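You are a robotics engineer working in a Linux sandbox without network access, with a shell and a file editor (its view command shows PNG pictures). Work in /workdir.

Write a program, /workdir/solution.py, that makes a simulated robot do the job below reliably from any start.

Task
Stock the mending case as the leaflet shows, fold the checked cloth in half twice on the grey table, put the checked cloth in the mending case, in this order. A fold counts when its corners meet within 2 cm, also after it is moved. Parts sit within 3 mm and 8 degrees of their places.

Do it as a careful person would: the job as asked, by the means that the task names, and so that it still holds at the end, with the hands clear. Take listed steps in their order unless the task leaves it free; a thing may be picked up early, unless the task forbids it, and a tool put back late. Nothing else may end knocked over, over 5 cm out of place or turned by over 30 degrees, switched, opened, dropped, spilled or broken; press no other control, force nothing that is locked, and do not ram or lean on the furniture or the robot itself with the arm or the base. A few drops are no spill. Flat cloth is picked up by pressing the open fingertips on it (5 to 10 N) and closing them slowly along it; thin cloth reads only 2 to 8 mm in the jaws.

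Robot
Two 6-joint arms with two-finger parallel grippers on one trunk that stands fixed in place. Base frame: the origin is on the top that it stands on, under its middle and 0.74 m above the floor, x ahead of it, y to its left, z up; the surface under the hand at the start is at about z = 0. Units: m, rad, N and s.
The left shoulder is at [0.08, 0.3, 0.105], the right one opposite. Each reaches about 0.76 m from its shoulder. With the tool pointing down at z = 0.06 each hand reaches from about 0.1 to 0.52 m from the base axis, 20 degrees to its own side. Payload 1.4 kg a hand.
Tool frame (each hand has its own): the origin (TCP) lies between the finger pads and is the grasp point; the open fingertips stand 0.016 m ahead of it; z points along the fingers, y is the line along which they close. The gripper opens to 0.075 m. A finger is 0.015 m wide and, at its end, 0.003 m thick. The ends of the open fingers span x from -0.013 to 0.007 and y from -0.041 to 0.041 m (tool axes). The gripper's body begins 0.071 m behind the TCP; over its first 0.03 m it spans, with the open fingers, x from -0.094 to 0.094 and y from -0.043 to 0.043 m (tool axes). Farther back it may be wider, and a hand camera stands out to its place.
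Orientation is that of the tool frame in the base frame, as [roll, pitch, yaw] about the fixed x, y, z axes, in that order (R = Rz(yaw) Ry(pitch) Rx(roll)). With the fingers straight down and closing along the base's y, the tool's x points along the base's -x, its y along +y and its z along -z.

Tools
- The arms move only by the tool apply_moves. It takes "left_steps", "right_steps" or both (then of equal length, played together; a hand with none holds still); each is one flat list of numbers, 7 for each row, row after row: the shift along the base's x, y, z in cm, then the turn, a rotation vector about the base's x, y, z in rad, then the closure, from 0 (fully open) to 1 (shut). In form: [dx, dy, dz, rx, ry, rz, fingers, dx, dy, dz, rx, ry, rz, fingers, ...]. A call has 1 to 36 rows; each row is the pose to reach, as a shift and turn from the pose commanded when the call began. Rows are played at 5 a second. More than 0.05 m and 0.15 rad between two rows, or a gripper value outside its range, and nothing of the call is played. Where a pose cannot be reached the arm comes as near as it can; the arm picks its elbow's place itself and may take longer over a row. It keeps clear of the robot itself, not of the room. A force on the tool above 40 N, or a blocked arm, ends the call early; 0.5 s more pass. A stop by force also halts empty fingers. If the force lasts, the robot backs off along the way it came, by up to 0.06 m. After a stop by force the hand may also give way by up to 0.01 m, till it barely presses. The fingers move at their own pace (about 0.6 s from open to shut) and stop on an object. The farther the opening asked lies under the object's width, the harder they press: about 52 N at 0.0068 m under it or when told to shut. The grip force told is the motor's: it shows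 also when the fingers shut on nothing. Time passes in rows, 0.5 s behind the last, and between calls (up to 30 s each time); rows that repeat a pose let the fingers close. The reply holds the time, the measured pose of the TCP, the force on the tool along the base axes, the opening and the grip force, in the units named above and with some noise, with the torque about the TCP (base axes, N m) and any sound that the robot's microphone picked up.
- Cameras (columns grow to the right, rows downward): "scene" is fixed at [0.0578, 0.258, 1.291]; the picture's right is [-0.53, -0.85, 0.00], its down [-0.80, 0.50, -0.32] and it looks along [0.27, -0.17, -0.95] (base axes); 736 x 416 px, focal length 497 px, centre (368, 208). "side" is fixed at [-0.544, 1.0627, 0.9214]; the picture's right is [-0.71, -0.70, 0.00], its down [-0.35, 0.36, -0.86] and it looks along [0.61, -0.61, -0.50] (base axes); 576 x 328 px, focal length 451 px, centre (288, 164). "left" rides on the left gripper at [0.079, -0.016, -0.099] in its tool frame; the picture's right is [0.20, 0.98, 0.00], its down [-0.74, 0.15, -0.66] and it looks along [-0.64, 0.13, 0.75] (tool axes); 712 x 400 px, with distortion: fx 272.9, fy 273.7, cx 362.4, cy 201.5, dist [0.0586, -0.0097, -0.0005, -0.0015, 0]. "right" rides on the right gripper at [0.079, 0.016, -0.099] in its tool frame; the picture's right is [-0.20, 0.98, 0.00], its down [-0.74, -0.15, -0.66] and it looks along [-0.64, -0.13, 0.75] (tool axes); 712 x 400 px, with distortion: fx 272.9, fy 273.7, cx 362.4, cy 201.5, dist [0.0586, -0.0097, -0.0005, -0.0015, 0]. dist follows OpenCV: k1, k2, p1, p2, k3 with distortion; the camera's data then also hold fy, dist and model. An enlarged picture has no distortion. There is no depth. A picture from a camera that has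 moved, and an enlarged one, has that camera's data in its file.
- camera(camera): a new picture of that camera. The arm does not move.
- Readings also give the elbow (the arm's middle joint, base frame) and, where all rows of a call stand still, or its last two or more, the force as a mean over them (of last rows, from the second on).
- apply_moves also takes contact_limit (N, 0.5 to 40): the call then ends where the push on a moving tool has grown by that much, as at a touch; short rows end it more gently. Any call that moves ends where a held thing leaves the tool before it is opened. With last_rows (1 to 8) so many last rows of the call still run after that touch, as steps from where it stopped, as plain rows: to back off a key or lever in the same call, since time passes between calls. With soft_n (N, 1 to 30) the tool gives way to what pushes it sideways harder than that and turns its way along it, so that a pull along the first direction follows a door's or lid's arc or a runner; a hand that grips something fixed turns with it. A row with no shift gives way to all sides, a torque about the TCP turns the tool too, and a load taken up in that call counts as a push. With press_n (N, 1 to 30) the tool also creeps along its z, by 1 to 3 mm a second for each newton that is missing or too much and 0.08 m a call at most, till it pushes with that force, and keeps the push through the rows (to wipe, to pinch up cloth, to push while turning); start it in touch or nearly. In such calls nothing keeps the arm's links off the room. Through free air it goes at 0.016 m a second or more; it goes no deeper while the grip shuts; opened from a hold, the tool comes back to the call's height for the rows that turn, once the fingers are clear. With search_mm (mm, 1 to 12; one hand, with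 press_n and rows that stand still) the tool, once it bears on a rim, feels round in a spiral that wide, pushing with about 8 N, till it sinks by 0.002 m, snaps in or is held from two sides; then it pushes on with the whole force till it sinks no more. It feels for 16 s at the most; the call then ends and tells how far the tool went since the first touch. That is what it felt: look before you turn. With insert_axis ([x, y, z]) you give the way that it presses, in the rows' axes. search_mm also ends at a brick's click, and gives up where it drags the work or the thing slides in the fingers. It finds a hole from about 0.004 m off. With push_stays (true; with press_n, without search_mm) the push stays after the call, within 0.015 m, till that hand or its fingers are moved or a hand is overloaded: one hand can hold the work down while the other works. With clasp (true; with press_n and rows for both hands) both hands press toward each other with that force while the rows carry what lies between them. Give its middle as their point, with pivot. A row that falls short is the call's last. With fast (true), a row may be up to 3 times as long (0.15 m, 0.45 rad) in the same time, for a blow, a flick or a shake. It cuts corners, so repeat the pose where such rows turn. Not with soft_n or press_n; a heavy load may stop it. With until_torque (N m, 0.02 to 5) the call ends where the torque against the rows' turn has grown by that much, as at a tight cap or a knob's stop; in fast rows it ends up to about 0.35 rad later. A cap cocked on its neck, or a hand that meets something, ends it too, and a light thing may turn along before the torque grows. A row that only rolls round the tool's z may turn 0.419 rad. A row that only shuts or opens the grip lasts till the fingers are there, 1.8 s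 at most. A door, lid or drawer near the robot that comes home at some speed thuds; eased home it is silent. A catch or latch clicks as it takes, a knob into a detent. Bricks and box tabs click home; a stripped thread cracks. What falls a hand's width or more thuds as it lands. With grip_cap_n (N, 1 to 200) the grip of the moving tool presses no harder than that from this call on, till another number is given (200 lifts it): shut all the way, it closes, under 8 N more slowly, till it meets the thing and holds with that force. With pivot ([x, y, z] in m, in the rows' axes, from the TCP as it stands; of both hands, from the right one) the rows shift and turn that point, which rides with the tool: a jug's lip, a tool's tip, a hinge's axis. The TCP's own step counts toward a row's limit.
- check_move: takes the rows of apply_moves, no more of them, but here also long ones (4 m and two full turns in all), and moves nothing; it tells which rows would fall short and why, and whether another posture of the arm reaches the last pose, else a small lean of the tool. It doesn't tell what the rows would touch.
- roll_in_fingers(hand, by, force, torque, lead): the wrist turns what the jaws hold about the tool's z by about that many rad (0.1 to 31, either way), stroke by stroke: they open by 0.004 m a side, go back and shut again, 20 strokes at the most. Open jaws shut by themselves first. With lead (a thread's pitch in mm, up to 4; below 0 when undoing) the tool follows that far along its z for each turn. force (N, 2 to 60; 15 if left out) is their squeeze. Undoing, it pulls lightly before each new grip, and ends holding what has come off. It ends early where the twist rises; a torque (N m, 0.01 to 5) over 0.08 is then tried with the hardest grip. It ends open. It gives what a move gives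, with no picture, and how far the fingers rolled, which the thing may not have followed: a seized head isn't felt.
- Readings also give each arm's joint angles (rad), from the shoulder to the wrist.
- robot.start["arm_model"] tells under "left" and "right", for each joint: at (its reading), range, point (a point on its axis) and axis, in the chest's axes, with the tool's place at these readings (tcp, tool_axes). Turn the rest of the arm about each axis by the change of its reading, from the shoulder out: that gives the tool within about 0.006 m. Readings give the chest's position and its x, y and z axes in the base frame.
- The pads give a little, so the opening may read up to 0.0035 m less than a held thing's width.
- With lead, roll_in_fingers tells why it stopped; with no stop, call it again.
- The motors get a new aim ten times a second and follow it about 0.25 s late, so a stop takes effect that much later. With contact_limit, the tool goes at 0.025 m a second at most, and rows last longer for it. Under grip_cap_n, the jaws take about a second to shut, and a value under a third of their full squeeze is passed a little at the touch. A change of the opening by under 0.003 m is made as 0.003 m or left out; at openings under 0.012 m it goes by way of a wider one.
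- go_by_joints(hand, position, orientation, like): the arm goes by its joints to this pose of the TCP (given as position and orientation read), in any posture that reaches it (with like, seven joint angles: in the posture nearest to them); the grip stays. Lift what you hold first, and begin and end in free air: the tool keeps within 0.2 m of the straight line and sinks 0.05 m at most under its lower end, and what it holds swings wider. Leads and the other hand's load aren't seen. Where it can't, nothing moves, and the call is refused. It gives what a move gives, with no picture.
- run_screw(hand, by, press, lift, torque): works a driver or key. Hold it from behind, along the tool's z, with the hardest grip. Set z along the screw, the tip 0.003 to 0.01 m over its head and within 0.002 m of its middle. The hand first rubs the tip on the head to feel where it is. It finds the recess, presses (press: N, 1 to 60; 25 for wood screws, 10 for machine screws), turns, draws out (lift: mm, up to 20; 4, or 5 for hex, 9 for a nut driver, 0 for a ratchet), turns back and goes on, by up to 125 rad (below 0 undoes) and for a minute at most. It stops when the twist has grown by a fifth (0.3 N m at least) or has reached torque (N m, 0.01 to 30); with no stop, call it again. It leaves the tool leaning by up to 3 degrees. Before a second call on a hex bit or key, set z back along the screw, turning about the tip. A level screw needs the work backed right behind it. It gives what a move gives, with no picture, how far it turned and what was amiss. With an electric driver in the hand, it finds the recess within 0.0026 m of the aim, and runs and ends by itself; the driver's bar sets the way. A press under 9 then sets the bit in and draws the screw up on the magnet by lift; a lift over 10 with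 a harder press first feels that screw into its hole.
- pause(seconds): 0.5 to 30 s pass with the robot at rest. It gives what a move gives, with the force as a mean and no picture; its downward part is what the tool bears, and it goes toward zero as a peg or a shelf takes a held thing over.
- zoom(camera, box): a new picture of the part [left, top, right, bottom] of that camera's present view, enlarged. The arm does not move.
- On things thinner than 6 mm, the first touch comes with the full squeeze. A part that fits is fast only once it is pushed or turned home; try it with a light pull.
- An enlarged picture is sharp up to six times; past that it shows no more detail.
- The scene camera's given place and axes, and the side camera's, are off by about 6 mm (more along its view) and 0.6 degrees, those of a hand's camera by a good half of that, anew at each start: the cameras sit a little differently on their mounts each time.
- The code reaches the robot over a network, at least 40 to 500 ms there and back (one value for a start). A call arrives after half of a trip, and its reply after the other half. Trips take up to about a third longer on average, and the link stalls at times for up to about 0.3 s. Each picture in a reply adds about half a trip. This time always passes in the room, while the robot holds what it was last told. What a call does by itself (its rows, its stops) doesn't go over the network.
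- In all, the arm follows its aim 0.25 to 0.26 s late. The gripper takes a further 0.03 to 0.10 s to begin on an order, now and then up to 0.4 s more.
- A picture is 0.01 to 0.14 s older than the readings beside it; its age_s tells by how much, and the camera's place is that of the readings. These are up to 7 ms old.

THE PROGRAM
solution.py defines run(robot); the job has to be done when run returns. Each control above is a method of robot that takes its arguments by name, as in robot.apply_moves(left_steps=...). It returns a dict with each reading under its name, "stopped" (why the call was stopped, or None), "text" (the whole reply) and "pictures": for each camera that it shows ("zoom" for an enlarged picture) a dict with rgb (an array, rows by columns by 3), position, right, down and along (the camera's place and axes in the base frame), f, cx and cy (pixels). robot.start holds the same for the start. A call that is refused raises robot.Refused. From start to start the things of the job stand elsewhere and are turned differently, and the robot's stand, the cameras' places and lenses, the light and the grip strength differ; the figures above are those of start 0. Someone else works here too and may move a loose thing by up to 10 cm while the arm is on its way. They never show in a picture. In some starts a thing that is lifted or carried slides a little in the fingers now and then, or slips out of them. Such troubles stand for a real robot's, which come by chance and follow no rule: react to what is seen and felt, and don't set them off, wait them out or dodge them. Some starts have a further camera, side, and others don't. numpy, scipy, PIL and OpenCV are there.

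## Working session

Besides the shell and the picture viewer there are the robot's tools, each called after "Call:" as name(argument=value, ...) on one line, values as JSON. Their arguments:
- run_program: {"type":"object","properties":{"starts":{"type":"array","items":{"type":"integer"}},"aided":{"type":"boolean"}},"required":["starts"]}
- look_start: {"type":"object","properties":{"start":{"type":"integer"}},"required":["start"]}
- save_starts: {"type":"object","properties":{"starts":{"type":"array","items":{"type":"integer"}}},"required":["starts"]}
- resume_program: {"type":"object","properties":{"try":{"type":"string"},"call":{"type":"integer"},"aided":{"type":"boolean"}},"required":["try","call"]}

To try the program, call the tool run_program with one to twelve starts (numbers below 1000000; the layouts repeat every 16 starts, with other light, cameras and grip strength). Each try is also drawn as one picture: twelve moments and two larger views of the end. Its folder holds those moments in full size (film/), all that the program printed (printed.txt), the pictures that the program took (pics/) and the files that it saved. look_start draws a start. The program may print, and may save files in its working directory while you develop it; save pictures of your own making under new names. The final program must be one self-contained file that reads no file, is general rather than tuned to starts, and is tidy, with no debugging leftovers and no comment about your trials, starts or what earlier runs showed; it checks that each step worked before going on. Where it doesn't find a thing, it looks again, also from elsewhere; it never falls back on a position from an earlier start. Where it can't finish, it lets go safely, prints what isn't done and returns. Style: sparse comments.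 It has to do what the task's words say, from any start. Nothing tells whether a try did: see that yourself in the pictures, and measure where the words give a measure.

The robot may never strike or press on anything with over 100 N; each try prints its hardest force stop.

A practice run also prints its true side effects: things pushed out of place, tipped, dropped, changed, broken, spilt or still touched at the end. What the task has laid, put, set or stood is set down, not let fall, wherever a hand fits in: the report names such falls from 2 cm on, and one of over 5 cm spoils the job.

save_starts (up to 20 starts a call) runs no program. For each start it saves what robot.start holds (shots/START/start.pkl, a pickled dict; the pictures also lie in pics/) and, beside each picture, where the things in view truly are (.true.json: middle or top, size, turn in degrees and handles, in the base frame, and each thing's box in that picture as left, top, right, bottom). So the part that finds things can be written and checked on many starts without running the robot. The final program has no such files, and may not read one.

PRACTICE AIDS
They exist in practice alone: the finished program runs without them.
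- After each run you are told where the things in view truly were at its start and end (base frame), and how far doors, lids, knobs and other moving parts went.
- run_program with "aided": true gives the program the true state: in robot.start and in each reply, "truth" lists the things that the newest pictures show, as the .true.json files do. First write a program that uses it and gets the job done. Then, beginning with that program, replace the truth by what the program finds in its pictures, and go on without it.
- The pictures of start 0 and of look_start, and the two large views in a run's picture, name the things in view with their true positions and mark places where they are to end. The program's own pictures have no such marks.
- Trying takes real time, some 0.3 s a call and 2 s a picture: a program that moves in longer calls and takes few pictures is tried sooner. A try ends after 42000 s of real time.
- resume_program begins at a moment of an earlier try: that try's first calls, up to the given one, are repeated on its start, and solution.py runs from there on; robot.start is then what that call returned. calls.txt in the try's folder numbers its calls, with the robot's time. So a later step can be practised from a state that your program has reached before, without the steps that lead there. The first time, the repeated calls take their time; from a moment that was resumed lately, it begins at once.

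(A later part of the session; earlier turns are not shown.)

```bash
cd /workdir && grep -n "def dev_now" -A12 src/dev_hooks.py; for s in 404 13 61; do echo == $s; sed -n '/STATE ready2/,/STATE fold2/p' runs/207_start$s/log.txt | grep -v 'STATE\|corner\|loaded\|heading' | cut -c1-170; done
```

```text
74:def dev_now(rig, tag):
75-    if T.get('now'): rig.call('camera', camera='scene'); C = true_corners(rig); dev('now', tag, *[f'{x[0]:.0f},{x[1]:.0f},{x[2]:.0f}' for x in C * 1000], '|', *[f'{x[0]:.0f},{x[1]:.0f},{x[2]:.0f}' for a in rig.arms for x in [tip(a.tool) * 1000]])
76-def dev_room(arm, tools):
77-    if not T.get('room'): return
78-    j = backward(arm.root, np.array(tools)); hand = np.vstack([finger_balls(arm.gap), HAND_BALLS * arm.mirror]); sets = (*LINK_BALLS, hand)
79-    pts = np.concatenate([apply(f, b[:, :3]) for f, b in zip(links(arm.root, j), sets)], 1)
80-    d = arm.room.distance(pts) - np.vstack(sets)[:, 3]; own = self_clearance(arm.side, j, hand).min(); m = np.minimum(j - LOWER, UPPER - j).min()
81-    if d.min() < .012 or own < .012 or m < .02: dev('TIGHT', arm.side[0], [f.name for f in traceback.extract_stack()[-6:-2]], round(d.min() * 1000), pts.reshape(-1, 3)[d.argmin()].round(2), 'own', round(own * 1000), 'range', round(m, 2))
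82-def virtual_parts(rig):
83-    rig.room.parts = [Part(n, apply(rig.room.case, [*SEATS[n][:2], SEATS[n][3]])) for n in ORDER]
84-def dev_look(arms):
85-    if T.get('look'): [arm.look() for arm in arms]
86-def dev_drop(st):
== 404
103 197s     move l 4  [211.8 394.  276.7] F [1.1, 0.5, 1.4] gap 0.0401 0.0
104 199s     move r 4  [ 420.1 -114.8  163.9] F [0.9, 0.6, -0.7] gap 0.0401 0.0
106 205s     move l 24  [339.4 306.7  69.2] F [-2.3, -0.8, 0.3] gap 0.0401 0.0
108 209s     move r 16  [398.   27.5  69.1] F [-3.5, -1.8, 0.0] gap 0.0401 0.0
109 211s     move l 4  [339.4 306.3  68.9] F [0.5, 0.1, 1.3] gap 0.0371 0.1
110 212s     move r 4  [398.2  27.5  69.3] F [-3.6, -2.4, -0.9] gap 0.0371 0.0
111 215s     move l 8  [392.1 245.   54.8] F [-2.7, 0.7, -0.4] gap 0.0371 0.1
111 215s     move r 8  [423.3 103.6  60.4] F [-2.2, -2.3, -0.6] gap 0.0371 0.0
112 215s     view 15 scene overview
113 215s  NOTE width 176.0
115 220s     move l 13  [381.9 249.9  25.5] F [-1.3, 0.1, -0.3] gap 0.0371 0.0
116 223s     move r 13  [414.3 128.5  30.2] F [0.9, -0.5, 0.2] gap 0.0371 0.0
117 225s     move l 5  [380.9 253.9  12.4] F [-1.6, -1.2, 11.9] gap 0.0371 0.1
117 225s     move r 5  [413.6 126.6  16.6] F [-1.0, -0.3, 15.5] gap 0.0367 0.0
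118 225s  now pressed 432,106,1 109,31,1 101,33,3 420,97,1 | 382,245,-1 411,137,4
119 226s     move l 1  [378.5 252.4  12.4] F [5.3, 0.5, 13.3] gap 0.0371 0.1
119 226s     move r 1  [412.1 126.2  15.3] F [7.3, 3.3, 15.0] gap 0.0367 0.0
121 231s     move l 17 {'grip_cap_n': 200} [365.  247.3  13.1] F [3.6, 0.3, 12.1] gap 0.0034 9.2
121 231s     move r 17 {'grip_cap_n': 200} [399.4 126.3  15. ] F [3.5, 0.2, 13.9] gap 0.002 53.9
122 231s  now shut 414,110,1 116,31,1 107,33,3 417,116,1 | 366,238,-0 396,136,3
123 236s     move l 19  [365.2 245.2  19.9] F [0.0, -0.9, -0.8] gap 0.0031 6.2
123 236s     move r 19  [398.2 130.   33.6] F [-5.2, -2.7, -0.9] gap 0.002 54.7
123 236s  GAP 3.1 2.0
124 238s     move l 5  [360.5 244.   49.6] F [3.1, 1.1, 0.2] gap 0.0031 5.8
124 238s     move r 5  [391.5 127.7  45.4] F [4.5, 3.7, 1.5] gap 0.002 54.4
125 238s     view 18 right missed
125 238s  NOTE behind 0.3456
126 238s  now checked 412,115,28 116,31,1 107,33,3 406,116,23 | 362,235,37 389,138,33
127 240s     move l 4  [364.3 245.1  27.1] F [-0.3, -0.3, 2.3] gap 0.0031 6.1
127 240s     move r 4  [394.1 128.4  31. ] F [0.1, 0.0, 1.9] gap 0.002 53.9
128 243s     move r 9  [405.4 130.   19.1] F [-7.0, -4.4, 3.7] gap 0.0422 0.1
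129 246s     move r 12  [403.9 129.8  55.2] F [-1.1, -0.7, -1.4] gap 0.0422 0.1
130 246s  now open 428,117,1 116,31,1 107,33,3 419,112,3 | 366,236,14 402,140,43
131 248s     move r 4  [404.4 129.7  56.8] F [0.0, 0.5, -1.1] gap 0.0391 0.1
132 249s     move r 3  [413.1 128.8  59.1] F [-8.5, -6.8, -1.9] gap 0.0391 0.0
133 249s     view 19 scene overview
135 254s     move r 12  [413.  134.1  28.2] F [-2.4, -1.7, 0.2] gap 0.0391 0.0
136 255s     move r 5  [414.1 132.2  16. ] F [2.4, 2.8, 16.9] gap 0.0391 0.0
137 255s  now pressed 427,115,4 116,31,1 107,33,3 418,110,3 | 366,236,14 411,143,4
138 257s     move r 1  [411.2 132.8  14.7] F [6.9, 3.1, 16.5] gap 0.0391 0.0
140 261s     move r 17 {'grip_cap_n': 200} [399.2 130.6  14.5] F [4.5, 2.0, 16.1] gap 0.002 54.1
141 261s  now shut 414,116,14 116,31,1 107,33,3 417,115,4 | 366,236,14 396,141,3
142 266s     move r 19  [400.4 133.1  30.8] F [-3.7, -2.9, -0.6] gap 0.002 53.4
142 266s  GAP 3.1 2.0
143 268s     move l 5  [358.3 244.1  45. ] F [-0.3, -0.1, -1.5] gap 0.0031 6.0
143 268s     move r 5  [393.3 132.2  44.4] F [3.6, 2.4, 0.0] gap 0.002 54.1
144 268s     view 21 right missed
144 268s  NOTE behind 0.0
145 268s  now checked 408,118,42 116,31,1 107,33,3 409,116,31 | 360,235,32 390,143,33
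146 271s     move l 5  [357.6 243.4  92.5] F [-0.8, 0.8, -2.3] gap 0.0031 5.5
146 271s     move r 5  [394.6 132.1 101.8] F [0.5, 0.7, 0.4] gap 0.002 53.8
146 271s  NOTE aside -36.8 0.209
147 271s  now lift 409,118,97 133,32,1 125,35,3 410,117,86 | 359,234,79 392,143,90
148 275s     move l 14  [432.7 261.5 178.6] F [-0.5, -0.8, -1.7] gap 0.0031 5.5
148 275s     move r 14  [454.4 140.1 187.8] F [-2.6, -2.1, -0.5] gap 0.002 53.5
149 275s  now high 476,130,182 266,71,1 258,73,3 479,130,172 | 437,253,166 456,153,178
150 279s     move l 17  [343.9 244.6  90.1] F [1.8, 1.0, -0.1] gap 0.0031 5.6
150 279s     move r 17  [371.3 131.5  85.7] F [3.0, 4.3, 1.2] gap 0.002 53.8
151 279s  now low 386,119,87 274,72,1 266,74,3 390,114,78 | 350,235,78 374,139,72
152 279s     view 22 scene overview
153 279s     view 23 right track_lying_end
153 279s  held r0:15,-12,-5 r3:24,-11,1 gaps 3.1 2.0
154 283s     move l 8  [289.8 223.5  50.4] F [1.9, -0.2, 0.6] gap 0.0031 5.5
154 283s     move r 8  [317.7 109.6  46.7] F [1.4, 3.8, 0.3] gap 0.002 53.3
155 286s     move l 13  [281.4 221.9  36.1] F [-0.6, 0.1, 0.2] gap 0.0031 5.9
156 290s     move r 13  [307.6 106.5  38.8] F [-0.4, 0.4, 0.4] gap 0.002 53.8
157 290s     view 24 scene overview
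158 290s     view 25 right track_lying_end
159 290s     view 26 right pull_to_end
160 290s     view 27 right shortfall
160 290s  NOTE roll -57.7 -0.2678 landing -30.6 -6.6
161 290s  now pull 319,91,41 273,72,1 263,73,3 322,85,32 | 288,213,24 311,115,25
162 296s     move l 13  [262.2 218.7  36.3] F [1.0, -1.3, -1.4] gap 0.0031 6.1
163 299s     move r 13  [288.3 104.4  36.5] F [1.1, 1.0, -0.9] gap 0.002 54.6
164 299s     view 28 scene overview
165 299s     view 29 right track_lying_end
166 299s     view 30 right shortfall
166 299s  NOTE roll -48.6 10.8 landing -29.7 -4.8
167 299s  now pull 301,88,39 264,72,1 253,73,3 304,82,30 | 269,210,25 291,112,23
168 304s     move l 13  [246.2 216.6  38.2] F [0.9, 0.4, 0.8] gap 0.0031 6.0
169 307s     move r 12  [274.  102.6  35.9] F [-0.1, 1.1, -0.5] gap 0.002 54.0
170 307s     view 31 scene overview
171 307s     view 32 right track_lying_end
172 307s     view 33 right shortfall
172 307s  NOTE roll -35.8 3.0841 landing -30.6 -7.1
173 307s  now pull 285,86,39 263,72,1 250,73,2 288,80,30 | 253,208,27 277,110,22
174 312s     move l 12  [242.3 218.3  28.3] F [0.3, -1.1, 0.2] gap 0.0031 6.0
175 315s     move r 12  [269.9 102.8  27.5] F [-0.2, 0.6, 0.6] gap 0.002 54.6
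176 315s  now down 278,85,31 261,72,1 249,72,1 284,80,21 | 249,209,17 274,111,14
177 315s     view 34 scene dev_step
178 315s     view 35 left dev_step
179 315s     view 36 right dev_step
180 319s     move l 4  [240.3 220.6  27.3] F [1.0, -1.2, 0.2] gap 0.0201 0.0
180 319s     move r 4  [268.7 101.2  27.4] F [-0.3, -0.4, -0.7] gap 0.0201 0.1
181 319s  now wide 272,78,32 259,73,1 247,72,1 272,79,27 | 247,212,16 272,109,14
181 319s  TIGHT l ['make', 'stroke_open', 'go', 'carry'] 67 [-0.12  0.35  0.26] own 7 range 0.23
182 322s     move l 10  [217.5 216.2  63.9] F [-0.7, -0.9, -1.0] gap 0.0201 0.0
182 322s     move r 10  [247.5  95.   63. ] F [-0.8, -0.2, -1.6] gap 0.0201 0.1
183 322s  now open 266,73,36 257,72,1 245,71,1 267,74,30 | 222,207,52 249,102,49
184 322s     view 37 scene dev_step
185 322s     view 38 left dev_step
186 322s     view 39 right dev_step
187 326s     move l 9  [274.6 233.6  62.1] F [-2.4, -1.1, -1.8] gap 0.0 41.5
187 326s     move r 9  [304.5 114.   70.7] F [-2.7, -3.1, -1.3] gap 0.0 40.3
188 329s     move l 8  [263.6 233.1  24.9] F [1.3, 0.8, 0.9] gap 0.0 41.9
188 329s     move r 8  [297.4 110.1  22.2] F [0.1, -0.2, 1.8] gap 0.0 40.0
189 331s     move l 9  [236.1 225.9  18. ] F [3.4, 2.8, 2.2] gap 0.0663 0.3
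189 331s     move r 9  [274.  109.5  21.7] F [4.6, 2.8, 5.5] gap 0.066 0.6
190 334s     move l 11  [236.2 226.3  62.7] F [1.6, 0.8, -0.6] gap 0.0663 0.0
190 334s     move r 11  [274.6 107.7  59.3] F [0.8, -1.0, -1.9] gap 0.066 0.1
191 334s  now open 264,70,26 270,75,1 257,73,1 250,79,21 | 238,216,50 273,114,45
192 334s     view 40 scene dev_step
193 334s     view 41 left dev_step
194 334s     view 42 right dev_step
194 334s  TIGHT l ['make', 'stroke_open', 'leave', 'carry'] 34 [0.18 0.42 0.15] own 32 range 0.02
195 339s     move l 9  [225.5 283.  114.8] F [-0.4, -2.3, -1.3] gap 0.0663 0.1
195 339s     move r 9  [284.8  54.3 117.6] F [1.5, 3.4, 1.0] gap 0.066 0.0
196 339s     view 43 left leave
197 339s     view 44 right leave
198 339s     view 45 scene overview
201 345s     move r 18  [ 457.7 -233.4  166.3] F [2.9, 0.0, 1.2] gap 0.066 0.1
203 349s     move l 13  [296.9 119.8  66.7] F [-2.5, 2.3, -1.4] gap 0.0663 0.1
204 350s     move l 5  [298.6 118.7  66.7] F [-0.9, 0.5, -0.5] gap 0.0 41.7
205 353s     move l 8  [296.  108.6  28.3] F [1.2, -1.0, 2.3] gap 0.0 41.5
206 356s     move l 9  [276.2  86.4  18.4] F [-1.1, 3.2, 3.2] gap 0.0724 0.6
207 358s     move l 9  [275.9  88.7  60.5] F [0.1, 0.1, -1.7] gap 0.0724 0.0
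208 358s  now open 260,73,16 271,82,1 258,80,1 243,75,7 | 277,87,45 468,-232,154
209 361s     move l 9  [269.6 141.1 117.3] F [1.6, -4.0, 1.9] gap 0.0724 0.0
210 361s     view 47 left leave
212 366s     move l 17  [ 95.9 -31.7 429.3] F [0.9, -1.5, 2.9] gap 0.0724 0.1
213 366s     view 48 scene survey
213 366s  cloth sheet [324. 166.] 0.13 [178. 181.] 0.90 | @254,76 3:-17,2,-9 2:-2,7,-15 1:11,9,-15 | max 29 0.017 0.29
== 13
116 204s     move l 4  [433.2 468.9 170.3] F [1.0, 0.4, 0.0] gap 0.04 0.1
117 206s     move r 4  [ 439.6 -125.3  165.9] F [0.5, 0.9, -0.5] gap 0.04 0.0
119 211s     move l 20  [341.  304.1  65.9] F [2.8, 1.4, 0.5] gap 0.04 0.1
121 215s     move r 16  [404.4  32.1  69.4] F [-3.6, -2.1, -0.2] gap 0.04 0.0
122 217s     move l 4  [340.5 304.   65.9] F [2.3, 0.4, 0.1] gap 0.037 0.0
123 218s     move r 4  [404.3  32.2  69.5] F [-2.7, -2.5, 0.4] gap 0.037 0.1
124 221s     move l 8  [393.  245.4  56. ] F [-2.4, -0.2, -1.1] gap 0.037 0.1
124 221s     move r 8  [428.4 111.3  60.1] F [-0.6, -1.1, -0.2] gap 0.037 0.1
125 221s     view 19 scene overview
126 221s  NOTE width 173.5
128 225s     move l 13  [383.4 252.9  26.8] F [-1.0, -0.3, -0.8] gap 0.037 0.2
129 228s     move r 13  [421.2 129.5  28.2] F [-3.6, -3.7, -0.7] gap 0.037 0.1
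130 230s     move l 5  [381.4 255.5  14.8] F [0.0, -1.3, 11.6] gap 0.0368 0.1
130 230s     move r 5  [420.3 127.2  14.1] F [2.1, -0.2, 16.2] gap 0.0368 0.0
131 230s  now pressed 435,108,1 114,28,1 108,31,1 425,102,2 | 383,247,1 417,137,2
132 231s     move l 1  [378.5 254.1  14.5] F [5.1, 1.6, 14.0] gap 0.0368 0.1
132 231s     move r 1  [418.  126.6  14.2] F [6.9, 2.3, 14.5] gap 0.0368 0.1
134 236s     move l 17 {'grip_cap_n': 200} [365.3 250.6  15.1] F [3.3, 0.6, 13.2] gap 0.004 12.4
134 236s     move r 17 {'grip_cap_n': 200} [405.2 124.9  14.8] F [2.3, 1.2, 14.4] gap 0.0028 6.4
135 236s  now shut 423,109,1 120,33,1 115,36,1 422,117,10 | 366,242,2 402,135,3
136 240s     move l 19  [364.4 249.   21.9] F [-0.3, 0.3, -0.7] gap 0.0028 6.6
136 240s     move r 19  [405.5 127.2  33.5] F [-4.6, -3.6, -1.0] gap 0.0016 52.2
136 240s  GAP 2.8 1.6
137 242s     move l 5  [361.2 246.6  50.9] F [1.5, 0.7, 0.3] gap 0.0028 6.5
137 242s     move r 5  [399.  124.7  44.4] F [4.1, 2.7, 0.6] gap 0.0016 51.5
138 242s     view 22 right missed
138 242s  NOTE behind 0.4378
139 242s  now checked 434,114,11 120,33,1 115,36,1 414,114,35 | 363,238,38 396,135,32
140 244s     move l 4  [365.1 247.3  28. ] F [0.3, -0.2, 1.5] gap 0.0028 6.2
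140 244s     move r 4  [402.4 125.7  25.7] F [1.2, 1.2, 0.3] gap 0.0016 52.1
141 247s     move r 9  [412.2 127.8  19.3] F [-4.8, -3.2, 3.7] gap 0.0422 0.2
142 250s     move r 12  [412.  128.1  63.4] F [2.6, 3.1, 0.0] gap 0.0422 0.0
143 250s  now open 429,112,1 120,33,1 115,36,1 426,109,2 | 367,238,15 410,138,51
144 252s     move r 4  [411.7 128.2  67.2] F [1.2, 1.6, -0.4] gap 0.0382 0.1
145 253s     move r 3  [418.7 129.6  59. ] F [-4.7, -2.9, -1.0] gap 0.0382 0.0
146 253s     view 23 scene overview
148 257s     move r 12  [414.7 128.7  28.9] F [1.5, 0.1, 0.7] gap 0.0382 0.1
149 258s     move r 5  [414.3 126.9  14.3] F [1.6, 0.9, 14.1] gap 0.0384 0.5
150 258s  now pressed 429,112,1 120,33,1 115,36,1 426,109,2 | 367,238,15 411,137,2
151 260s     move r 1  [411.3 126.7  14.1] F [5.7, 4.3, 15.0] gap 0.038 0.1
153 264s     move r 17 {'grip_cap_n': 200} [395.5 122.7  14.3] F [3.1, 0.9, 14.8] gap 0.004 14.1
154 264s  now shut 407,118,13 120,33,1 115,36,1 409,111,16 | 367,238,15 392,133,2
155 268s     move r 18  [396.3 124.3  29.5] F [-3.7, -2.5, -0.8] gap 0.0032 9.6
155 268s  GAP 2.8 3.2
156 270s     move l 5  [358.3 245.9  46.7] F [-0.3, -0.2, -0.5] gap 0.0028 6.8
156 270s     move r 5  [393.8 124.1  45.1] F [3.7, 3.4, -0.9] gap 0.0032 9.8
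157 270s     view 25 right missed
157 270s  NOTE behind 0.0
158 270s  now checked 404,117,39 120,33,1 115,36,1 406,111,42 | 360,237,34 391,134,33
159 272s     move l 5  [359.  246.   90.1] F [-0.2, -0.4, -0.8] gap 0.0028 6.2
159 272s     move r 5  [393.2 123.3  88.5] F [-1.5, -1.5, -1.0] gap 0.0032 9.5
159 272s  NOTE aside -30.1 0.2385
160 272s  now lift 403,117,83 132,35,1 127,37,1 406,110,85 | 361,237,77 391,133,76
161 276s     move l 13  [428.4 262.8 179.1] F [0.3, 0.6, -0.9] gap 0.0028 6.5
161 276s     move r 13  [457.  136.1 176.9] F [6.9, 4.9, 2.2] gap 0.0028 8.2
162 276s  now high 466,128,172 268,62,1 263,65,1 470,123,168 | 433,254,166 458,148,167
163 281s     move l 17  [342.4 243.6  90.7] F [2.1, 0.9, 1.4] gap 0.0028 5.9
163 281s     move r 17  [372.6 123.1  86.1] F [3.7, 4.6, 0.5] gap 0.0028 8.3
164 281s  now low 380,113,85 268,63,1 263,65,1 383,107,82 | 349,235,79 376,131,73
165 281s     view 26 scene overview
166 281s     view 27 right track_lying_end
166 281s  held r0:12,-4,-3 r3:19,-5,-2 gaps 2.8 2.8
167 284s     move l 7  [294.5 219.3  51.8] F [3.1, 0.0, 0.1] gap 0.0028 6.1
167 284s     move r 7  [324.6  97.8  48.1] F [1.3, 4.4, -0.2] gap 0.0028 9.1
168 287s     move l 13  [284.  217.1  37.4] F [0.4, -1.6, -0.5] gap 0.0028 6.4
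169 290s     move r 13  [314.7  94.8  39. ] F [0.1, -0.8, -0.4] gap 0.0028 8.5
170 290s     view 28 scene overview
171 290s     view 29 right track_lying_end
172 290s     view 30 right pull_to_end
173 290s     view 31 right shortfall
173 290s  NOTE roll -70.5 12.5 landing -19.8 4.2
174 290s  now pull 320,85,38 267,63,1 261,65,1 324,78,34 | 290,208,26 318,103,26
175 295s     move l 10  [262.4 224.5  53.2] F [0.2, -0.3, 1.0] gap 0.0028 6.4
175 295s     move r 10  [292.7 102.1  57.9] F [0.2, 0.7, 1.0] gap 0.0028 8.5
176 298s     move l 12  [262.7 224.6  38.1] F [0.1, -0.9, 0.6] gap 0.0028 6.9
177 301s     move r 12  [293.2 101.6  41. ] F [0.4, 1.8, 0.2] gap 0.0028 8.3
178 301s     view 32 scene overview
179 301s     view 33 right track_lying_end
180 301s     view 34 right shortfall
180 301s  NOTE roll -47.3 -3.2 landing -28.4 -7.0
181 301s  now pull 299,92,40 267,63,1 261,65,1 301,86,36 | 269,216,27 297,110,28
182 305s     move l 13  [247.2 219.2  37. ] F [1.3, -1.0, -0.2] gap 0.0028 6.3
183 309s     move r 13  [277.5  96.   38.9] F [-0.4, 0.6, -0.8] gap 0.0028 8.3
184 309s     view 35 scene overview
185 309s     view 36 right track_lying_end
186 309s     view 37 right shortfall
186 309s  NOTE roll -30.3 -1.0842 landing -22.8 5.1
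187 309s  now pull 282,86,38 267,62,1 261,65,1 284,79,33 | 254,210,25 281,104,26
188 313s     move l 11  [242.6 217.3  36.8] F [1.0, 0.2, -0.6] gap 0.0028 6.3
189 316s     move r 11  [273.6  95.   38.2] F [-0.8, 0.8, -0.2] gap 0.0028 8.8
190 316s     view 38 scene overview
191 316s     view 39 right track_lying_end
192 316s     view 40 right shortfall
192 316s  NOTE roll -27.5 1.7536 landing -21.9 7.8
193 316s  now pull 280,84,37 267,62,1 261,65,1 281,78,32 | 249,208,25 277,103,25
194 320s     move l 12  [238.4 216.3  27.6] F [1.4, -1.4, 1.0] gap 0.0028 6.8
195 323s     move r 12  [270.   95.   29.9] F [-0.5, 0.5, 0.8] gap 0.0028 8.9
196 323s  now down 276,84,29 266,62,1 259,63,1 277,77,24 | 245,207,16 274,103,16
197 323s     view 41 scene dev_step
198 323s     view 42 left dev_step
199 323s     view 43 right dev_step
200 326s     move l 4  [235.6 217.8  26.7] F [0.8, -0.8, -1.0] gap 0.0196 0.0
200 326s     move r 4  [267.4  89.6  27.2] F [-0.2, 0.1, -0.6] gap 0.0198 0.1
201 326s  now wide 277,72,29 267,62,1 260,60,2 272,81,37 | 242,209,15 271,97,14
202 329s     move l 10  [213.2 213.9  65.8] F [-3.0, -2.6, -2.7] gap 0.0196 0.1
202 329s     move r 10  [245.8  82.   61.2] F [-0.5, -0.3, -1.7] gap 0.0198 0.0
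203 329s  now open 262,66,26 267,62,1 260,60,1 252,73,31 | 218,205,54 247,89,47
204 329s     view 44 scene dev_step
205 329s     view 45 left dev_step
206 329s     view 46 right dev_step
207 332s     move l 9  [269.3 231.3  64.3] F [-2.1, -1.6, -0.9] gap 0.0 39.9
207 332s     move r 9  [302.2 105.8  70.5] F [-2.6, -3.5, -0.8] gap 0.0 39.6
208 335s     move l 8  [260.3 230.3  23.6] F [1.8, 0.9, -0.7] gap 0.0 40.1
208 335s     move r 8  [297.2 103.   22.1] F [3.3, 2.1, 1.4] gap 0.0 39.6
209 337s     move l 9  [226.6 222.4  18.3] F [1.4, 2.8, 3.0] gap 0.0656 0.1
209 337s     move r 9  [273.  101.4  21. ] F [2.0, 1.8, 3.7] gap 0.066 1.0
210 340s     move l 11  [225.1 222.9  63.7] F [0.2, 1.3, -1.5] gap 0.0656 0.1
210 340s     move r 11  [273.8 100.2  60.8] F [0.7, 0.3, -1.8] gap 0.066 0.1
211 340s  now open 268,63,11 281,65,1 275,61,1 254,63,13 | 226,213,51 272,107,46
212 340s     view 47 scene dev_step
213 340s     view 48 left dev_step
214 340s     view 49 right dev_step
215 344s  move l 9  [213.9 276.8 114.8] F [-1.6, -2.8, -2.3] gap 0.0656 0.1 left hand out of reach, approached as far as the arm can: row 8 (row 8: joint 4 at its end (1 
215 344s  move r 9  [286.3  46.4 115.7] F [1.7, 3.0, 1.2] gap 0.066 0.0 left hand out of reach, approached as far as the arm can: row 8 (row 8: joint 4 at its end (1 is a
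216 344s     view 50 left leave
217 344s     view 51 right leave
218 344s     view 52 scene overview
221 349s     move r 17  [ 462.6 -181.9  165.9] F [5.1, 2.2, 2.2] gap 0.066 0.0
223 351s     move r 2  [ 463.  -183.1  165.3] F [1.8, -0.1, 1.1] gap 0.066 0.0
225 355s     move l 13  [288.5 118.3  65.2] F [-1.5, 2.0, -0.2] gap 0.0656 0.1
227 357s     move l 2  [289.4 119.2  65.4] F [-1.7, 0.6, -0.5] gap 0.0656 0.0
228 358s     move l 5  [291.7 120.   66.4] F [-1.8, 1.3, 0.5] gap 0.0 40.1
229 361s     move l 8  [290.9 109.4  29.5] F [1.8, 0.3, 0.5] gap 0.0 40.1
230 363s     move l 9  [272.   85.5  21.1] F [0.0, 1.7, 3.5] gap 0.0722 0.3
231 366s     move l 9  [272.3  87.6  64.6] F [-0.1, 0.1, -1.8] gap 0.0722 0.2
232 366s  now open 269,71,10 283,74,1 277,69,1 255,71,10 | 273,86,49 473,-180,153
233 369s     move l 9  [264.2 143.2 120.4] F [1.3, -1.4, 1.2] gap 0.0722 0.1
234 369s     view 54 left leave
236 373s     move l 15  [  84.9 -127.1  172.5] F [0.7, 1.7, -0.8] gap 0.0722 0.0
237 373s     view 55 scene survey
237 373s  cloth sheet [334. 168.] 0.13 [179. 178.] 0.87 | @266,81 3:-14,0,0 2:8,-2,-9 1:14,3,-9 | max 29 0.021 0.28
== 61
105 187s     move l 4  [309.5 488.  437.9] F [1.0, 0.5, 1.3] gap 0.0399 0.2
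106 189s     move r 4  [ 430.2 -110.   164.3] F [3.1, 1.1, 1.2] gap 0.0399 0.1
108 194s     move l 22  [332.6 303.2  69.2] F [0.9, 0.9, 1.1] gap 0.0399 0.0
110 198s     move r 16  [404.9  30.5  69.2] F [-3.0, -1.5, -0.6] gap 0.0399 0.1
111 200s     move l 4  [332.7 303.2  69.2] F [-0.6, 0.6, 0.1] gap 0.0369 0.0
112 201s     move r 4  [405.   30.9  68.2] F [-2.8, -1.7, 0.2] gap 0.0369 0.0
113 204s     move l 8  [391.4 246.   56.5] F [-2.7, 0.6, -0.3] gap 0.0369 0.0
113 204s     move r 8  [426.2 108.8  58.7] F [5.4, 4.1, 0.5] gap 0.0369 0.1
114 204s     view 16 scene overview
115 204s  NOTE width 173.3
117 208s     move l 13  [382.3 250.   27.3] F [-0.6, -0.3, 0.4] gap 0.0369 0.2
118 211s     move r 13  [417.6 125.5  28. ] F [-0.6, -1.2, -0.2] gap 0.0369 0.0
119 213s     move l 5  [380.8 252.5  15.9] F [-1.9, 0.0, 15.6] gap 0.0369 0.1
119 213s     move r 5  [415.8 124.2  13.1] F [-3.3, -2.8, 13.7] gap 0.0369 0.1
120 213s  now pressed 436,108,1 114,25,1 110,22,2 425,104,3 | 382,244,3 413,134,1
121 214s     move l 1  [378.6 251.5  15.7] F [4.8, 1.3, 16.9] gap 0.0369 0.1
121 214s     move r 1  [414.  123.7  12.6] F [-1.7, -3.0, 12.8] gap 0.0366 0.1
123 218s     move l 17 {'grip_cap_n': 200} [366.2 244.5  16.4] F [3.4, 0.6, 14.6] gap 0.0051 13.6
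123 218s     move r 17 {'grip_cap_n': 200} [402.4 123.9  13.8] F [4.1, 1.9, 13.6] gap 0.0045 9.1
124 218s  now shut 415,109,1 119,25,1 117,22,2 418,111,3 | 367,235,3 399,134,2
125 223s     move l 18  [365.7 241.9  24. ] F [-0.7, 0.0, -0.7] gap 0.0024 52.2
125 223s     move r 18  [401.  126.2  24.8] F [-1.7, -0.6, -1.3] gap 0.0021 51.8
125 223s  GAP 2.4 2.1
126 225s     move l 5  [360.  242.1  51.4] F [2.6, 0.5, -0.1] gap 0.0024 52.1
126 225s     move r 5  [395.7 123.7  45.9] F [3.3, 3.2, 0.7] gap 0.0021 52.2
127 225s     view 19 right missed
127 225s  NOTE behind 0.0
128 225s  now checked 407,110,33 119,25,1 117,22,2 407,107,33 | 362,233,38 393,134,35
129 227s     move l 5  [357.6 241.3  91.5] F [0.4, 0.6, -2.1] gap 0.0024 52.3
129 227s     move r 5  [397.  124.  103.7] F [-6.3, -3.8, -2.9] gap 0.0021 51.9
129 227s  NOTE aside -26.6 0.2497
130 227s  now lift 408,111,91 141,25,1 139,22,2 408,108,92 | 360,232,78 394,134,92
131 230s     move l 13  [425.8 261.3 181. ] F [-1.1, 0.0, -2.3] gap 0.0024 52.6
131 230s     move r 13  [454.7 136.6 177.8] F [6.3, 6.2, 3.0] gap 0.0021 52.5
132 230s  now high 470,126,163 268,62,1 262,57,1 469,123,163 | 430,253,168 455,149,168
133 235s     move l 17  [340.9 240.2  91. ] F [3.1, 0.0, -0.2] gap 0.0024 51.6
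133 235s     move r 17  [371.5 123.   85.9] F [3.8, 5.1, 1.6] gap 0.0021 52.7
134 235s  now low 382,105,74 266,62,1 261,58,1 386,106,80 | 347,231,80 374,131,72
135 235s     view 20 scene overview
136 235s     view 21 right track_lying_end
136 235s  held r0:23,-1,3 r3:21,-6,-1 gaps 2.4 2.1
137 238s     move l 8  [274.3 234.3  52. ] F [1.2, -0.2, 1.3] gap 0.0024 52.1
137 238s     move r 8  [311.1 118.5  49.1] F [1.5, 3.9, 0.7] gap 0.0021 52.5
138 241s     move l 13  [263.7 231.8  37.6] F [-0.1, -1.1, -0.5] gap 0.0024 52.3
139 244s     move r 13  [299.  113.4  40.8] F [0.2, 0.9, 0.1] gap 0.0021 51.6
140 244s     view 22 scene overview
141 244s     view 23 right track_lying_end
142 244s     view 24 right pull_to_end
143 244s     view 25 right shortfall
143 244s  NOTE roll -60.8 2.8151 landing -15.6 8.4
144 244s  now pull 309,96,31 266,62,1 261,57,1 312,97,35 | 271,223,26 301,122,27
145 249s     move l 13  [246.  217.5  34.9] F [-0.3, -0.3, -0.8] gap 0.0024 52.2
146 252s     move r 13  [283.6  97.9  41.5] F [0.9, 1.7, 0.3] gap 0.0021 52.0
147 252s     view 26 scene overview
148 252s     view 27 right track_lying_end
149 252s     view 28 right shortfall
149 252s  NOTE roll -37.4 -3.4 landing -13.7 12.3
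150 252s  now pull 296,84,36 268,56,1 265,49,1 297,84,38 | 254,207,24 286,106,28
151 257s     move l 13  [229.3 201.8  34.1] F [0.5, 0.4, -1.0] gap 0.0024 51.8
152 260s     move r 13  [267.2  81.5  40. ] F [-0.4, 0.8, -0.4] gap 0.0021 51.8
153 260s     view 29 scene overview
154 260s     view 30 right track_lying_end
155 260s     view 31 right shortfall
155 260s  NOTE roll -18.8 1.4517 landing -11.7 12.9
156 260s  now pull 281,70,36 267,54,1 263,47,1 281,71,38 | 238,191,24 269,90,27
157 264s     move l 11  [226.7 197.2  34.6] F [-1.0, -0.2, -0.2] gap 0.0024 52.6
158 267s     move r 11  [263.   77.1  41.4] F [-1.4, 0.4, 0.6] gap 0.0021 52.3
159 267s     view 32 scene overview
160 267s     view 33 right track_lying_end
161 267s     view 34 right shortfall
161 267s  NOTE roll -16.5 1.7494 landing -11.1 13.0
162 267s  now pull 277,66,37 267,53,1 263,47,1 278,67,40 | 234,187,24 265,86,28
163 271s     move l 12  [224.9 193.9  28.7] F [0.1, -1.0, 1.3] gap 0.0024 51.9
164 274s     move r 12  [259.4  76.   30.4] F [0.1, 2.3, 0.3] gap 0.0021 51.9
165 274s  now down 274,65,27 267,53,1 263,47,1 275,66,29 | 232,186,17 261,85,17
166 274s     view 35 scene dev_step
167 274s     view 36 left dev_step
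168 274s     view 37 right dev_step
169 277s     move l 4  [222.7 195.6  27.9] F [1.1, 0.3, 0.3] gap 0.0204 0.0
169 277s     move r 4  [257.2  70.2  27.1] F [0.5, 1.0, -0.3] gap 0.0198 0.1
170 277s  now wide 273,57,19 266,54,1 264,45,1 261,50,28 | 230,187,16 259,78,14
170 277s  TIGHT l ['make', 'stroke_open', 'go', 'carry'] 136 [-0.12  0.38  0.29] own 12 range 0.21
171 280s     move l 10  [201.  189.9  65.3] F [-1.0, -1.5, -1.9] gap 0.0204 0.1
171 280s     move r 10  [237.9  59.2  65. ] F [-2.7, -2.3, -1.1] gap 0.0198 0.0
172 280s  now open 272,57,19 266,53,1 264,44,1 253,50,24 | 206,181,53 238,66,51
173 280s     view 38 scene dev_step
174 280s     view 39 left dev_step
175 280s     view 40 right dev_step
176 284s     move l 9  [256.4 211.   64.5] F [-2.0, -0.5, -1.2] gap 0.0 36.8
176 284s     move r 9  [289.6  91.8  69.6] F [-3.4, -2.9, -1.1] gap 0.0 40.2
177 286s     move l 8  [247.8 209.9  24.7] F [2.0, 0.9, 1.4] gap 0.0 36.6
177 286s     move r 8  [283.1  85.9  22.1] F [2.5, 3.1, 0.7] gap 0.0 40.3
178 288s     move l 9  [224.  200.6  19.8] F [3.3, 2.1, 3.6] gap 0.066 0.4
178 288s     move r 9  [262.1  79.7  21.1] F [2.9, 2.5, 3.6] gap 0.066 0.9
179 291s     move l 11  [223.  201.   66.2] F [0.2, -1.8, -2.0] gap 0.066 0.1
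179 291s     move r 11  [262.   77.5  61.3] F [-1.0, -1.0, -1.4] gap 0.0657 0.1
180 291s  now open 281,58,17 280,57,1 278,48,1 266,50,22 | 225,191,54 259,84,47
181 291s     view 41 scene dev_step
182 291s     view 42 left dev_step
183 291s     view 43 right dev_step
184 295s     move l 9  [199.7 256.8 114.8] F [-1.4, -1.1, -2.1] gap 0.066 0.0
184 295s     move r 9  [286.1  27.2 116.9] F [1.2, 1.5, 0.3] gap 0.0657 0.0
185 295s     view 44 left leave
186 295s     view 45 right leave
187 295s     view 46 scene overview
190 301s     move r 20  [ 464.7 -228.7  166. ] F [2.9, 0.5, 1.9] gap 0.0657 0.0
192 304s     move l 14  [297.1 111.4  65.7] F [-2.1, 1.9, -0.6] gap 0.066 0.1
193 306s     move l 5  [300.8 108.5  64.1] F [1.4, -1.5, 0.3] gap 0.0 38.4
194 308s     move l 8  [298.   97.8  27.6] F [-0.6, 0.9, 0.7] gap 0.0 38.6
195 311s     move l 9  [285.6  71.3  21.3] F [-1.0, 2.2, 3.9] gap 0.072 0.7
196 314s     move l 10  [285.   73.4  63.9] F [0.1, 0.0, -1.5] gap 0.0717 0.0
197 314s  now open 281,64,14 283,68,1 280,58,1 266,57,18 | 286,72,48 475,-227,154
198 316s     move l 9  [264.6 123.6 120.7] F [1.7, -2.1, 0.2] gap 0.0717 0.1
199 316s     view 48 left leave
201 320s     move l 14  [ 132.8 -109.4  173.2] F [-0.2, 1.2, -0.9] gap 0.0717 0.1
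202 320s     view 49 scene survey
204 324s     move l 13  [108.3 -24.9 438.9] F [0.2, -0.8, -1.5] gap 0.0717 0.0
205 324s     view 50 scene survey
205 324s  cloth sheet [313. 160.] 0.46 [174. 181.] 0.87 | @284,57 3:-15,-7,4 2:-1,-6,-13 1:2,4,-13 | max 26 0.019 0.28
```

```bash
cd /workdir && cat > t209.py <<'E'
import sys,os,re,numpy as np,collections
from t193 import *
G=collections.defaultdict(list)
for r in rows:
    t=open('runs/'+r['name'].replace('/','_start')+'/log.txt').read(); t=t[t.rindex('STATE ready2'):t.index('STATE fold2')]
    n=len(re.findall('NOTE behind',t)); m=re.findall(r'held r0:(\S+) r3:(\S+) gaps (\S+) (\S+)',t)
    if not m: continue
    r0,r3=[float(x.split(',')[0]) for x in m[-1][:2]]; a=r['a']
    S=a[0,0]-a[1,0]+a[3,0]-a[2,0]
    G[r['lay']].append('%s%s:%d/%d g%.1f S%d'%(r['name'].split('/')[1],'*'*(n-1),r0,r3,float(m[-1][3]),S))
for k in sorted(G): print(k,' | '.join(G[k]))
E
python3 t209.py '18[6-9]|19[0-25]|20[67]'
```

```text
0 0:24/15 g1.9 S17 | 528:13/18 g2.6 S11 | 544:3/9 g2.6 S12 | 0:11/16 g2.6 S6 | 0:1/5 g2.6 S14 | 400:3/7 g2.2 S13 | 0:9/18 g1.9 S9 | 400:14/17 g2.8 S12
1 401:14/17 g2.0 S21 | 529:17/25 g2.1 S9 | 401:23/18 g2.3 S2 | 401:8/18 g2.9 S-1 | 401:15/16 g1.8 S27
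2 2:8/22 g2.5 S4 | 530:7/17 g2.4 S14 | 546:9/18 g2.9 S12 | 2*:15/13 g2.8 S18 | 2:21/21 g2.2 S30 | 2:13/7 g2.2 S5
3 403:17/24 g2.5 S10 | 531:15/24 g2.6 S14 | 547:12/19 g3.1 S20 | 403:15/21 g2.7 S6 | 403*:9/17 g2.7 S4
4 532:19/19 g2.5 S16 | 404:6/16 g2.4 S4 | 404:16/30 g2.7 S-3 | 404:13/17 g2.0 S14 | 404*:15/24 g2.0 S29
5 405:13/13 g2.6 S13 | 533:10/18 g3.2 S5 | 405*:21/22 g2.4 S3 | 405:22/17 g2.6 S34 | 405:5/19 g2.0 S7
6 406:1/5 g2.2 S11 | 6:2/11 g2.7 S7 | 534:13/18 g3.2 S19 | 6:11/16 g2.5 S8 | 406:3/17 g2.7 S10 | 6:9/17 g2.0 S10 | 406:10/18 g2.5 S12 | 6:10/17 g2.5 S11
7 535:5/16 g2.7 S15
8 536:13/24 g3.2 S-1 | 408:14/25 g2.6 S8 | 408*:9/15 g2.6 S7
9 9:12/9 g2.0 S26 | 537:5/14 g2.0 S12 | 409:17/17 g1.6 S14 | 9:12/13 g2.9 S22
10 410:16/7 g2.7 S18 | 522*:15/16 g2.7 S5 | 538:18/20 g2.4 S13 | 410*:2/9 g3.4 S8
11 523:7/16 g2.3 S22 | 539:23/30 g2.9 S5
12 524:9/7 g2.7 S15 | 540*:29/24 g2.5 S28 | 412:20/18 g1.7 S19 | 412:19/15 g3.2 S0 | 412:17/19 g2.6 S11
13 45:17/15 g2.4 S20 | 525:22/19 g2.5 S15 | 541:7/18 g2.8 S15 | 13:14/18 g2.4 S5 | 13:30/23 g1.8 S26 | 13:17/25 g3.2 S3 | 13*:12/19 g2.8 S20 | 29:15/23 g2.6 S11 | 45:27/10 g1.8 S28 | 61:23/21 g2.1 S21
14 526:7/12 g2.2 S22 | 542:11/20 g2.6 S10 | 414:2/11 g2.7 S11 | 414:2/12 g1.9 S14 | 414:6/19 g2.7 S8
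15 527:12/14 g2.3 S13 | 543:15/21 g2.9 S17 | 415*:14/10 g2.5 S38 | 415:17/19 g2.7 S5 | 415:12/15 g2.3 S10
```

```bash
cd /workdir && cat > t210.py <<'E'
import sys,os,re,numpy as np
from t193 import get,M,turn
def P(s): return np.array([[float(x) for x in w.split(',')] for w in s.replace('|','').split()])
R=[]
for r in sorted(os.listdir('runs')):
    if not re.match(sys.argv[2],r) or not os.path.exists(f'runs/{r}/log.txt'): continue
    t=open(f'runs/{r}/log.txt').read()
    if 'STATE fold2' not in t or 'STATE ready2' not in t: continue
    u=t[t.rindex('STATE ready2'):t.index('STATE fold2')]
    try:
        p=P(re.findall(r'now pressed (.*)',u)[0]); s=P(re.findall(r'now shut (.*)',u)[0]); c=P(re.findall(r'now checked (.*)',u)[0])
        e=p[0]-p[1]; h=np.arctan2(e[1],e[0]); hh=re.findall(r'NOTE aside \S+ (\S+)',u); h=float(hh[-1]) if hh else h
        a=turn(get(re.findall(r'cloth sheet.*max.*',u)[-1]),h)
    except Exception as x: continue
    p,s,c=turn(p,h),turn(s,h),turn(c,h)
    F=[eval(x) for x in re.findall(r'move r \d+ .*F (\[.*?\])',u[:u.index('now shut')])[-3:]]; F=turn(np.array(F,float),h)
    n=len(re.findall('NOTE behind',u)); S=a[0,0]-a[1,0]+a[3,0]-a[2,0]
    R.append(dict(name=r,near=int(r.split('start')[1])%16 in(0,5,6,12,14,15),depth=p[0,0]-p[5,0]+18.5,d3=p[3,0]-p[5,0]+18.5,inset=p[5,1]-p[0,1],y30=p[3,1]-p[0,1],x30=p[3,0]-p[0,0],z=p[5,2],dz=s[5,2]-p[5,2],dx=s[5,0]-p[5,0],dy=s[5,1]-p[5,1],Fz=F[0,2],Fx0=F[0,0],Fx1=F[1,0],Fz2=F[2,2],z0=p[0,2],z3=p[3,2],redo=n>1,S=S,M=M(a),bad=n>1 or S>=19,up=s[0,2]))
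A={k:np.array([r[k] for r in R],float) for k in R[0] if k!='name'}
N=A['near']>0;B=A['bad']>0
if __name__=='__main__':
  print(len(R),N.sum(),'bad near %.2f far %.2f'%(B[N].mean(),B[~N].mean()))
  for k,v in A.items():
    q=np.quantile(v,[0,.2,.4,.6,.8,1]); 
    print('%-6s near %5.1f±%.1f far %5.1f±%.1f | good %5.1f bad %5.1f | r %.2f |'%(k,v[N].mean(),v[N].std(),v[~N].mean(),v[~N].std(),v[~B].mean(),v[B].mean(),np.corrcoef(v,B)[0,1]),*['<%.0f:%.2f'%(b,B[(v>=a)&(v<=b)].mean()) for a,b in zip(q,q[1:])])
E
python3 t210.py xx '17[5-9]|18|19[0-5]|20[67]' 2>/dev/null
```

```text
203 83 bad near 0.13 far 0.29
near   near   1.0±0.0 far   0.0±0.0 | good   0.5 bad   0.2 | r -0.19 | <0:0.29 <0:0.29 <1:0.23 <1:0.13 <1:0.13
depth  near  31.5±1.6 far  30.3±2.1 | good  30.8 bad  30.7 | r -0.04 | <30:0.34 <31:0.10 <31:0.22 <32:0.20 <35:0.27
d3     near  18.5±1.9 far  17.9±2.6 | good  18.1 bad  18.0 | r -0.02 | <16:0.32 <18:0.12 <19:0.24 <20:0.17 <25:0.27
inset  near  29.7±2.3 far  30.8±2.4 | good  30.0 bad  31.6 | r 0.27 | <29:0.15 <30:0.07 <31:0.15 <32:0.38 <37:0.39
y30    near   0.4±3.4 far  -0.5±3.6 | good  -0.1 bad  -0.3 | r -0.03 | <-2:0.24 <-1:0.20 <1:0.22 <2:0.23 <11:0.24
x30    near -13.0±1.8 far -12.5±1.7 | good -12.7 bad -12.6 | r 0.02 | <-14:0.17 <-13:0.30 <-12:0.22 <-11:0.20 <-4:0.24
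z      near   1.0±0.7 far   1.8±1.1 | good   1.4 bad   1.8 | r 0.16 | <1:0.18 <1:0.16 <2:0.17 <2:0.20 <5:0.28
dz     near   0.5±0.7 far   0.5±0.6 | good   0.5 bad   0.6 | r 0.08 | <0:0.18 <0:0.16 <1:0.21 <1:0.25 <2:0.27
dx     near -16.5±2.4 far -16.2±2.6 | good -16.5 bad -15.7 | r 0.13 | <-19:0.22 <-17:0.17 <-16:0.20 <-14:0.17 <-8:0.37
dy     near   3.0±1.4 far   2.9±1.4 | good   2.8 bad   3.2 | r 0.12 | <2:0.15 <2:0.25 <3:0.20 <4:0.25 <7:0.29
Fz     near  13.6±2.0 far  13.2±2.4 | good  13.4 bad  13.3 | r -0.03 | <12:0.29 <14:0.17 <14:0.27 <15:0.19 <17:0.26
Fx0    near   0.1±2.9 far  -0.4±2.1 | good  -0.3 bad   0.1 | r 0.07 | <-2:0.20 <-1:0.15 <1:0.32 <2:0.30 <7:0.17
Fx1    near   4.5±3.3 far   4.7±2.5 | good   4.6 bad   4.8 | r 0.02 | <2:0.22 <5:0.20 <6:0.22 <7:0.23 <9:0.27
Fz2    near  13.6±1.8 far  13.9±2.0 | good  13.8 bad  13.7 | r -0.04 | <13:0.27 <14:0.26 <15:0.15 <15:0.22 <18:0.23
z0     near   1.1±0.8 far   1.1±0.9 | good   1.1 bad   1.0 | r -0.05 | <1:0.23 <1:0.23 <1:0.23 <1:0.23 <11:0.23
z3     near   3.1±1.7 far   2.5±1.0 | good   2.7 bad   2.7 | r 0.00 | <2:0.20 <3:0.25 <3:0.26 <3:0.26 <10:0.24
redo   near   0.1±0.2 far   0.1±0.3 | good   0.0 bad   0.4 | r 0.58 | <0:0.15 <0:0.15 <0:0.15 <0:0.15 <1:0.23
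S      near  10.9±7.9 far  13.4±8.2 | good   9.9 bad  20.9 | r 0.56 | <6:0.15 <10:0.07 <13:0.05 <17:0.03 <41:0.83
M      near  18.1±5.4 far  18.6±5.9 | good  17.0 bad  23.3 | r 0.46 | <13:0.05 <16:0.07 <19:0.12 <22:0.35 <45:0.54
bad    near   0.1±0.3 far   0.3±0.5 | good   0.0 bad   1.0 | r 1.00 | <0:0.00 <0:0.00 <0:0.00 <1:0.23 <1:1.00
up     near  12.6±4.1 far  11.9±4.7 | good  13.1 bad   9.0 | r -0.38 | <11:0.49 <13:0.17 <14:0.12 <15:0.12 <21:0.19
```

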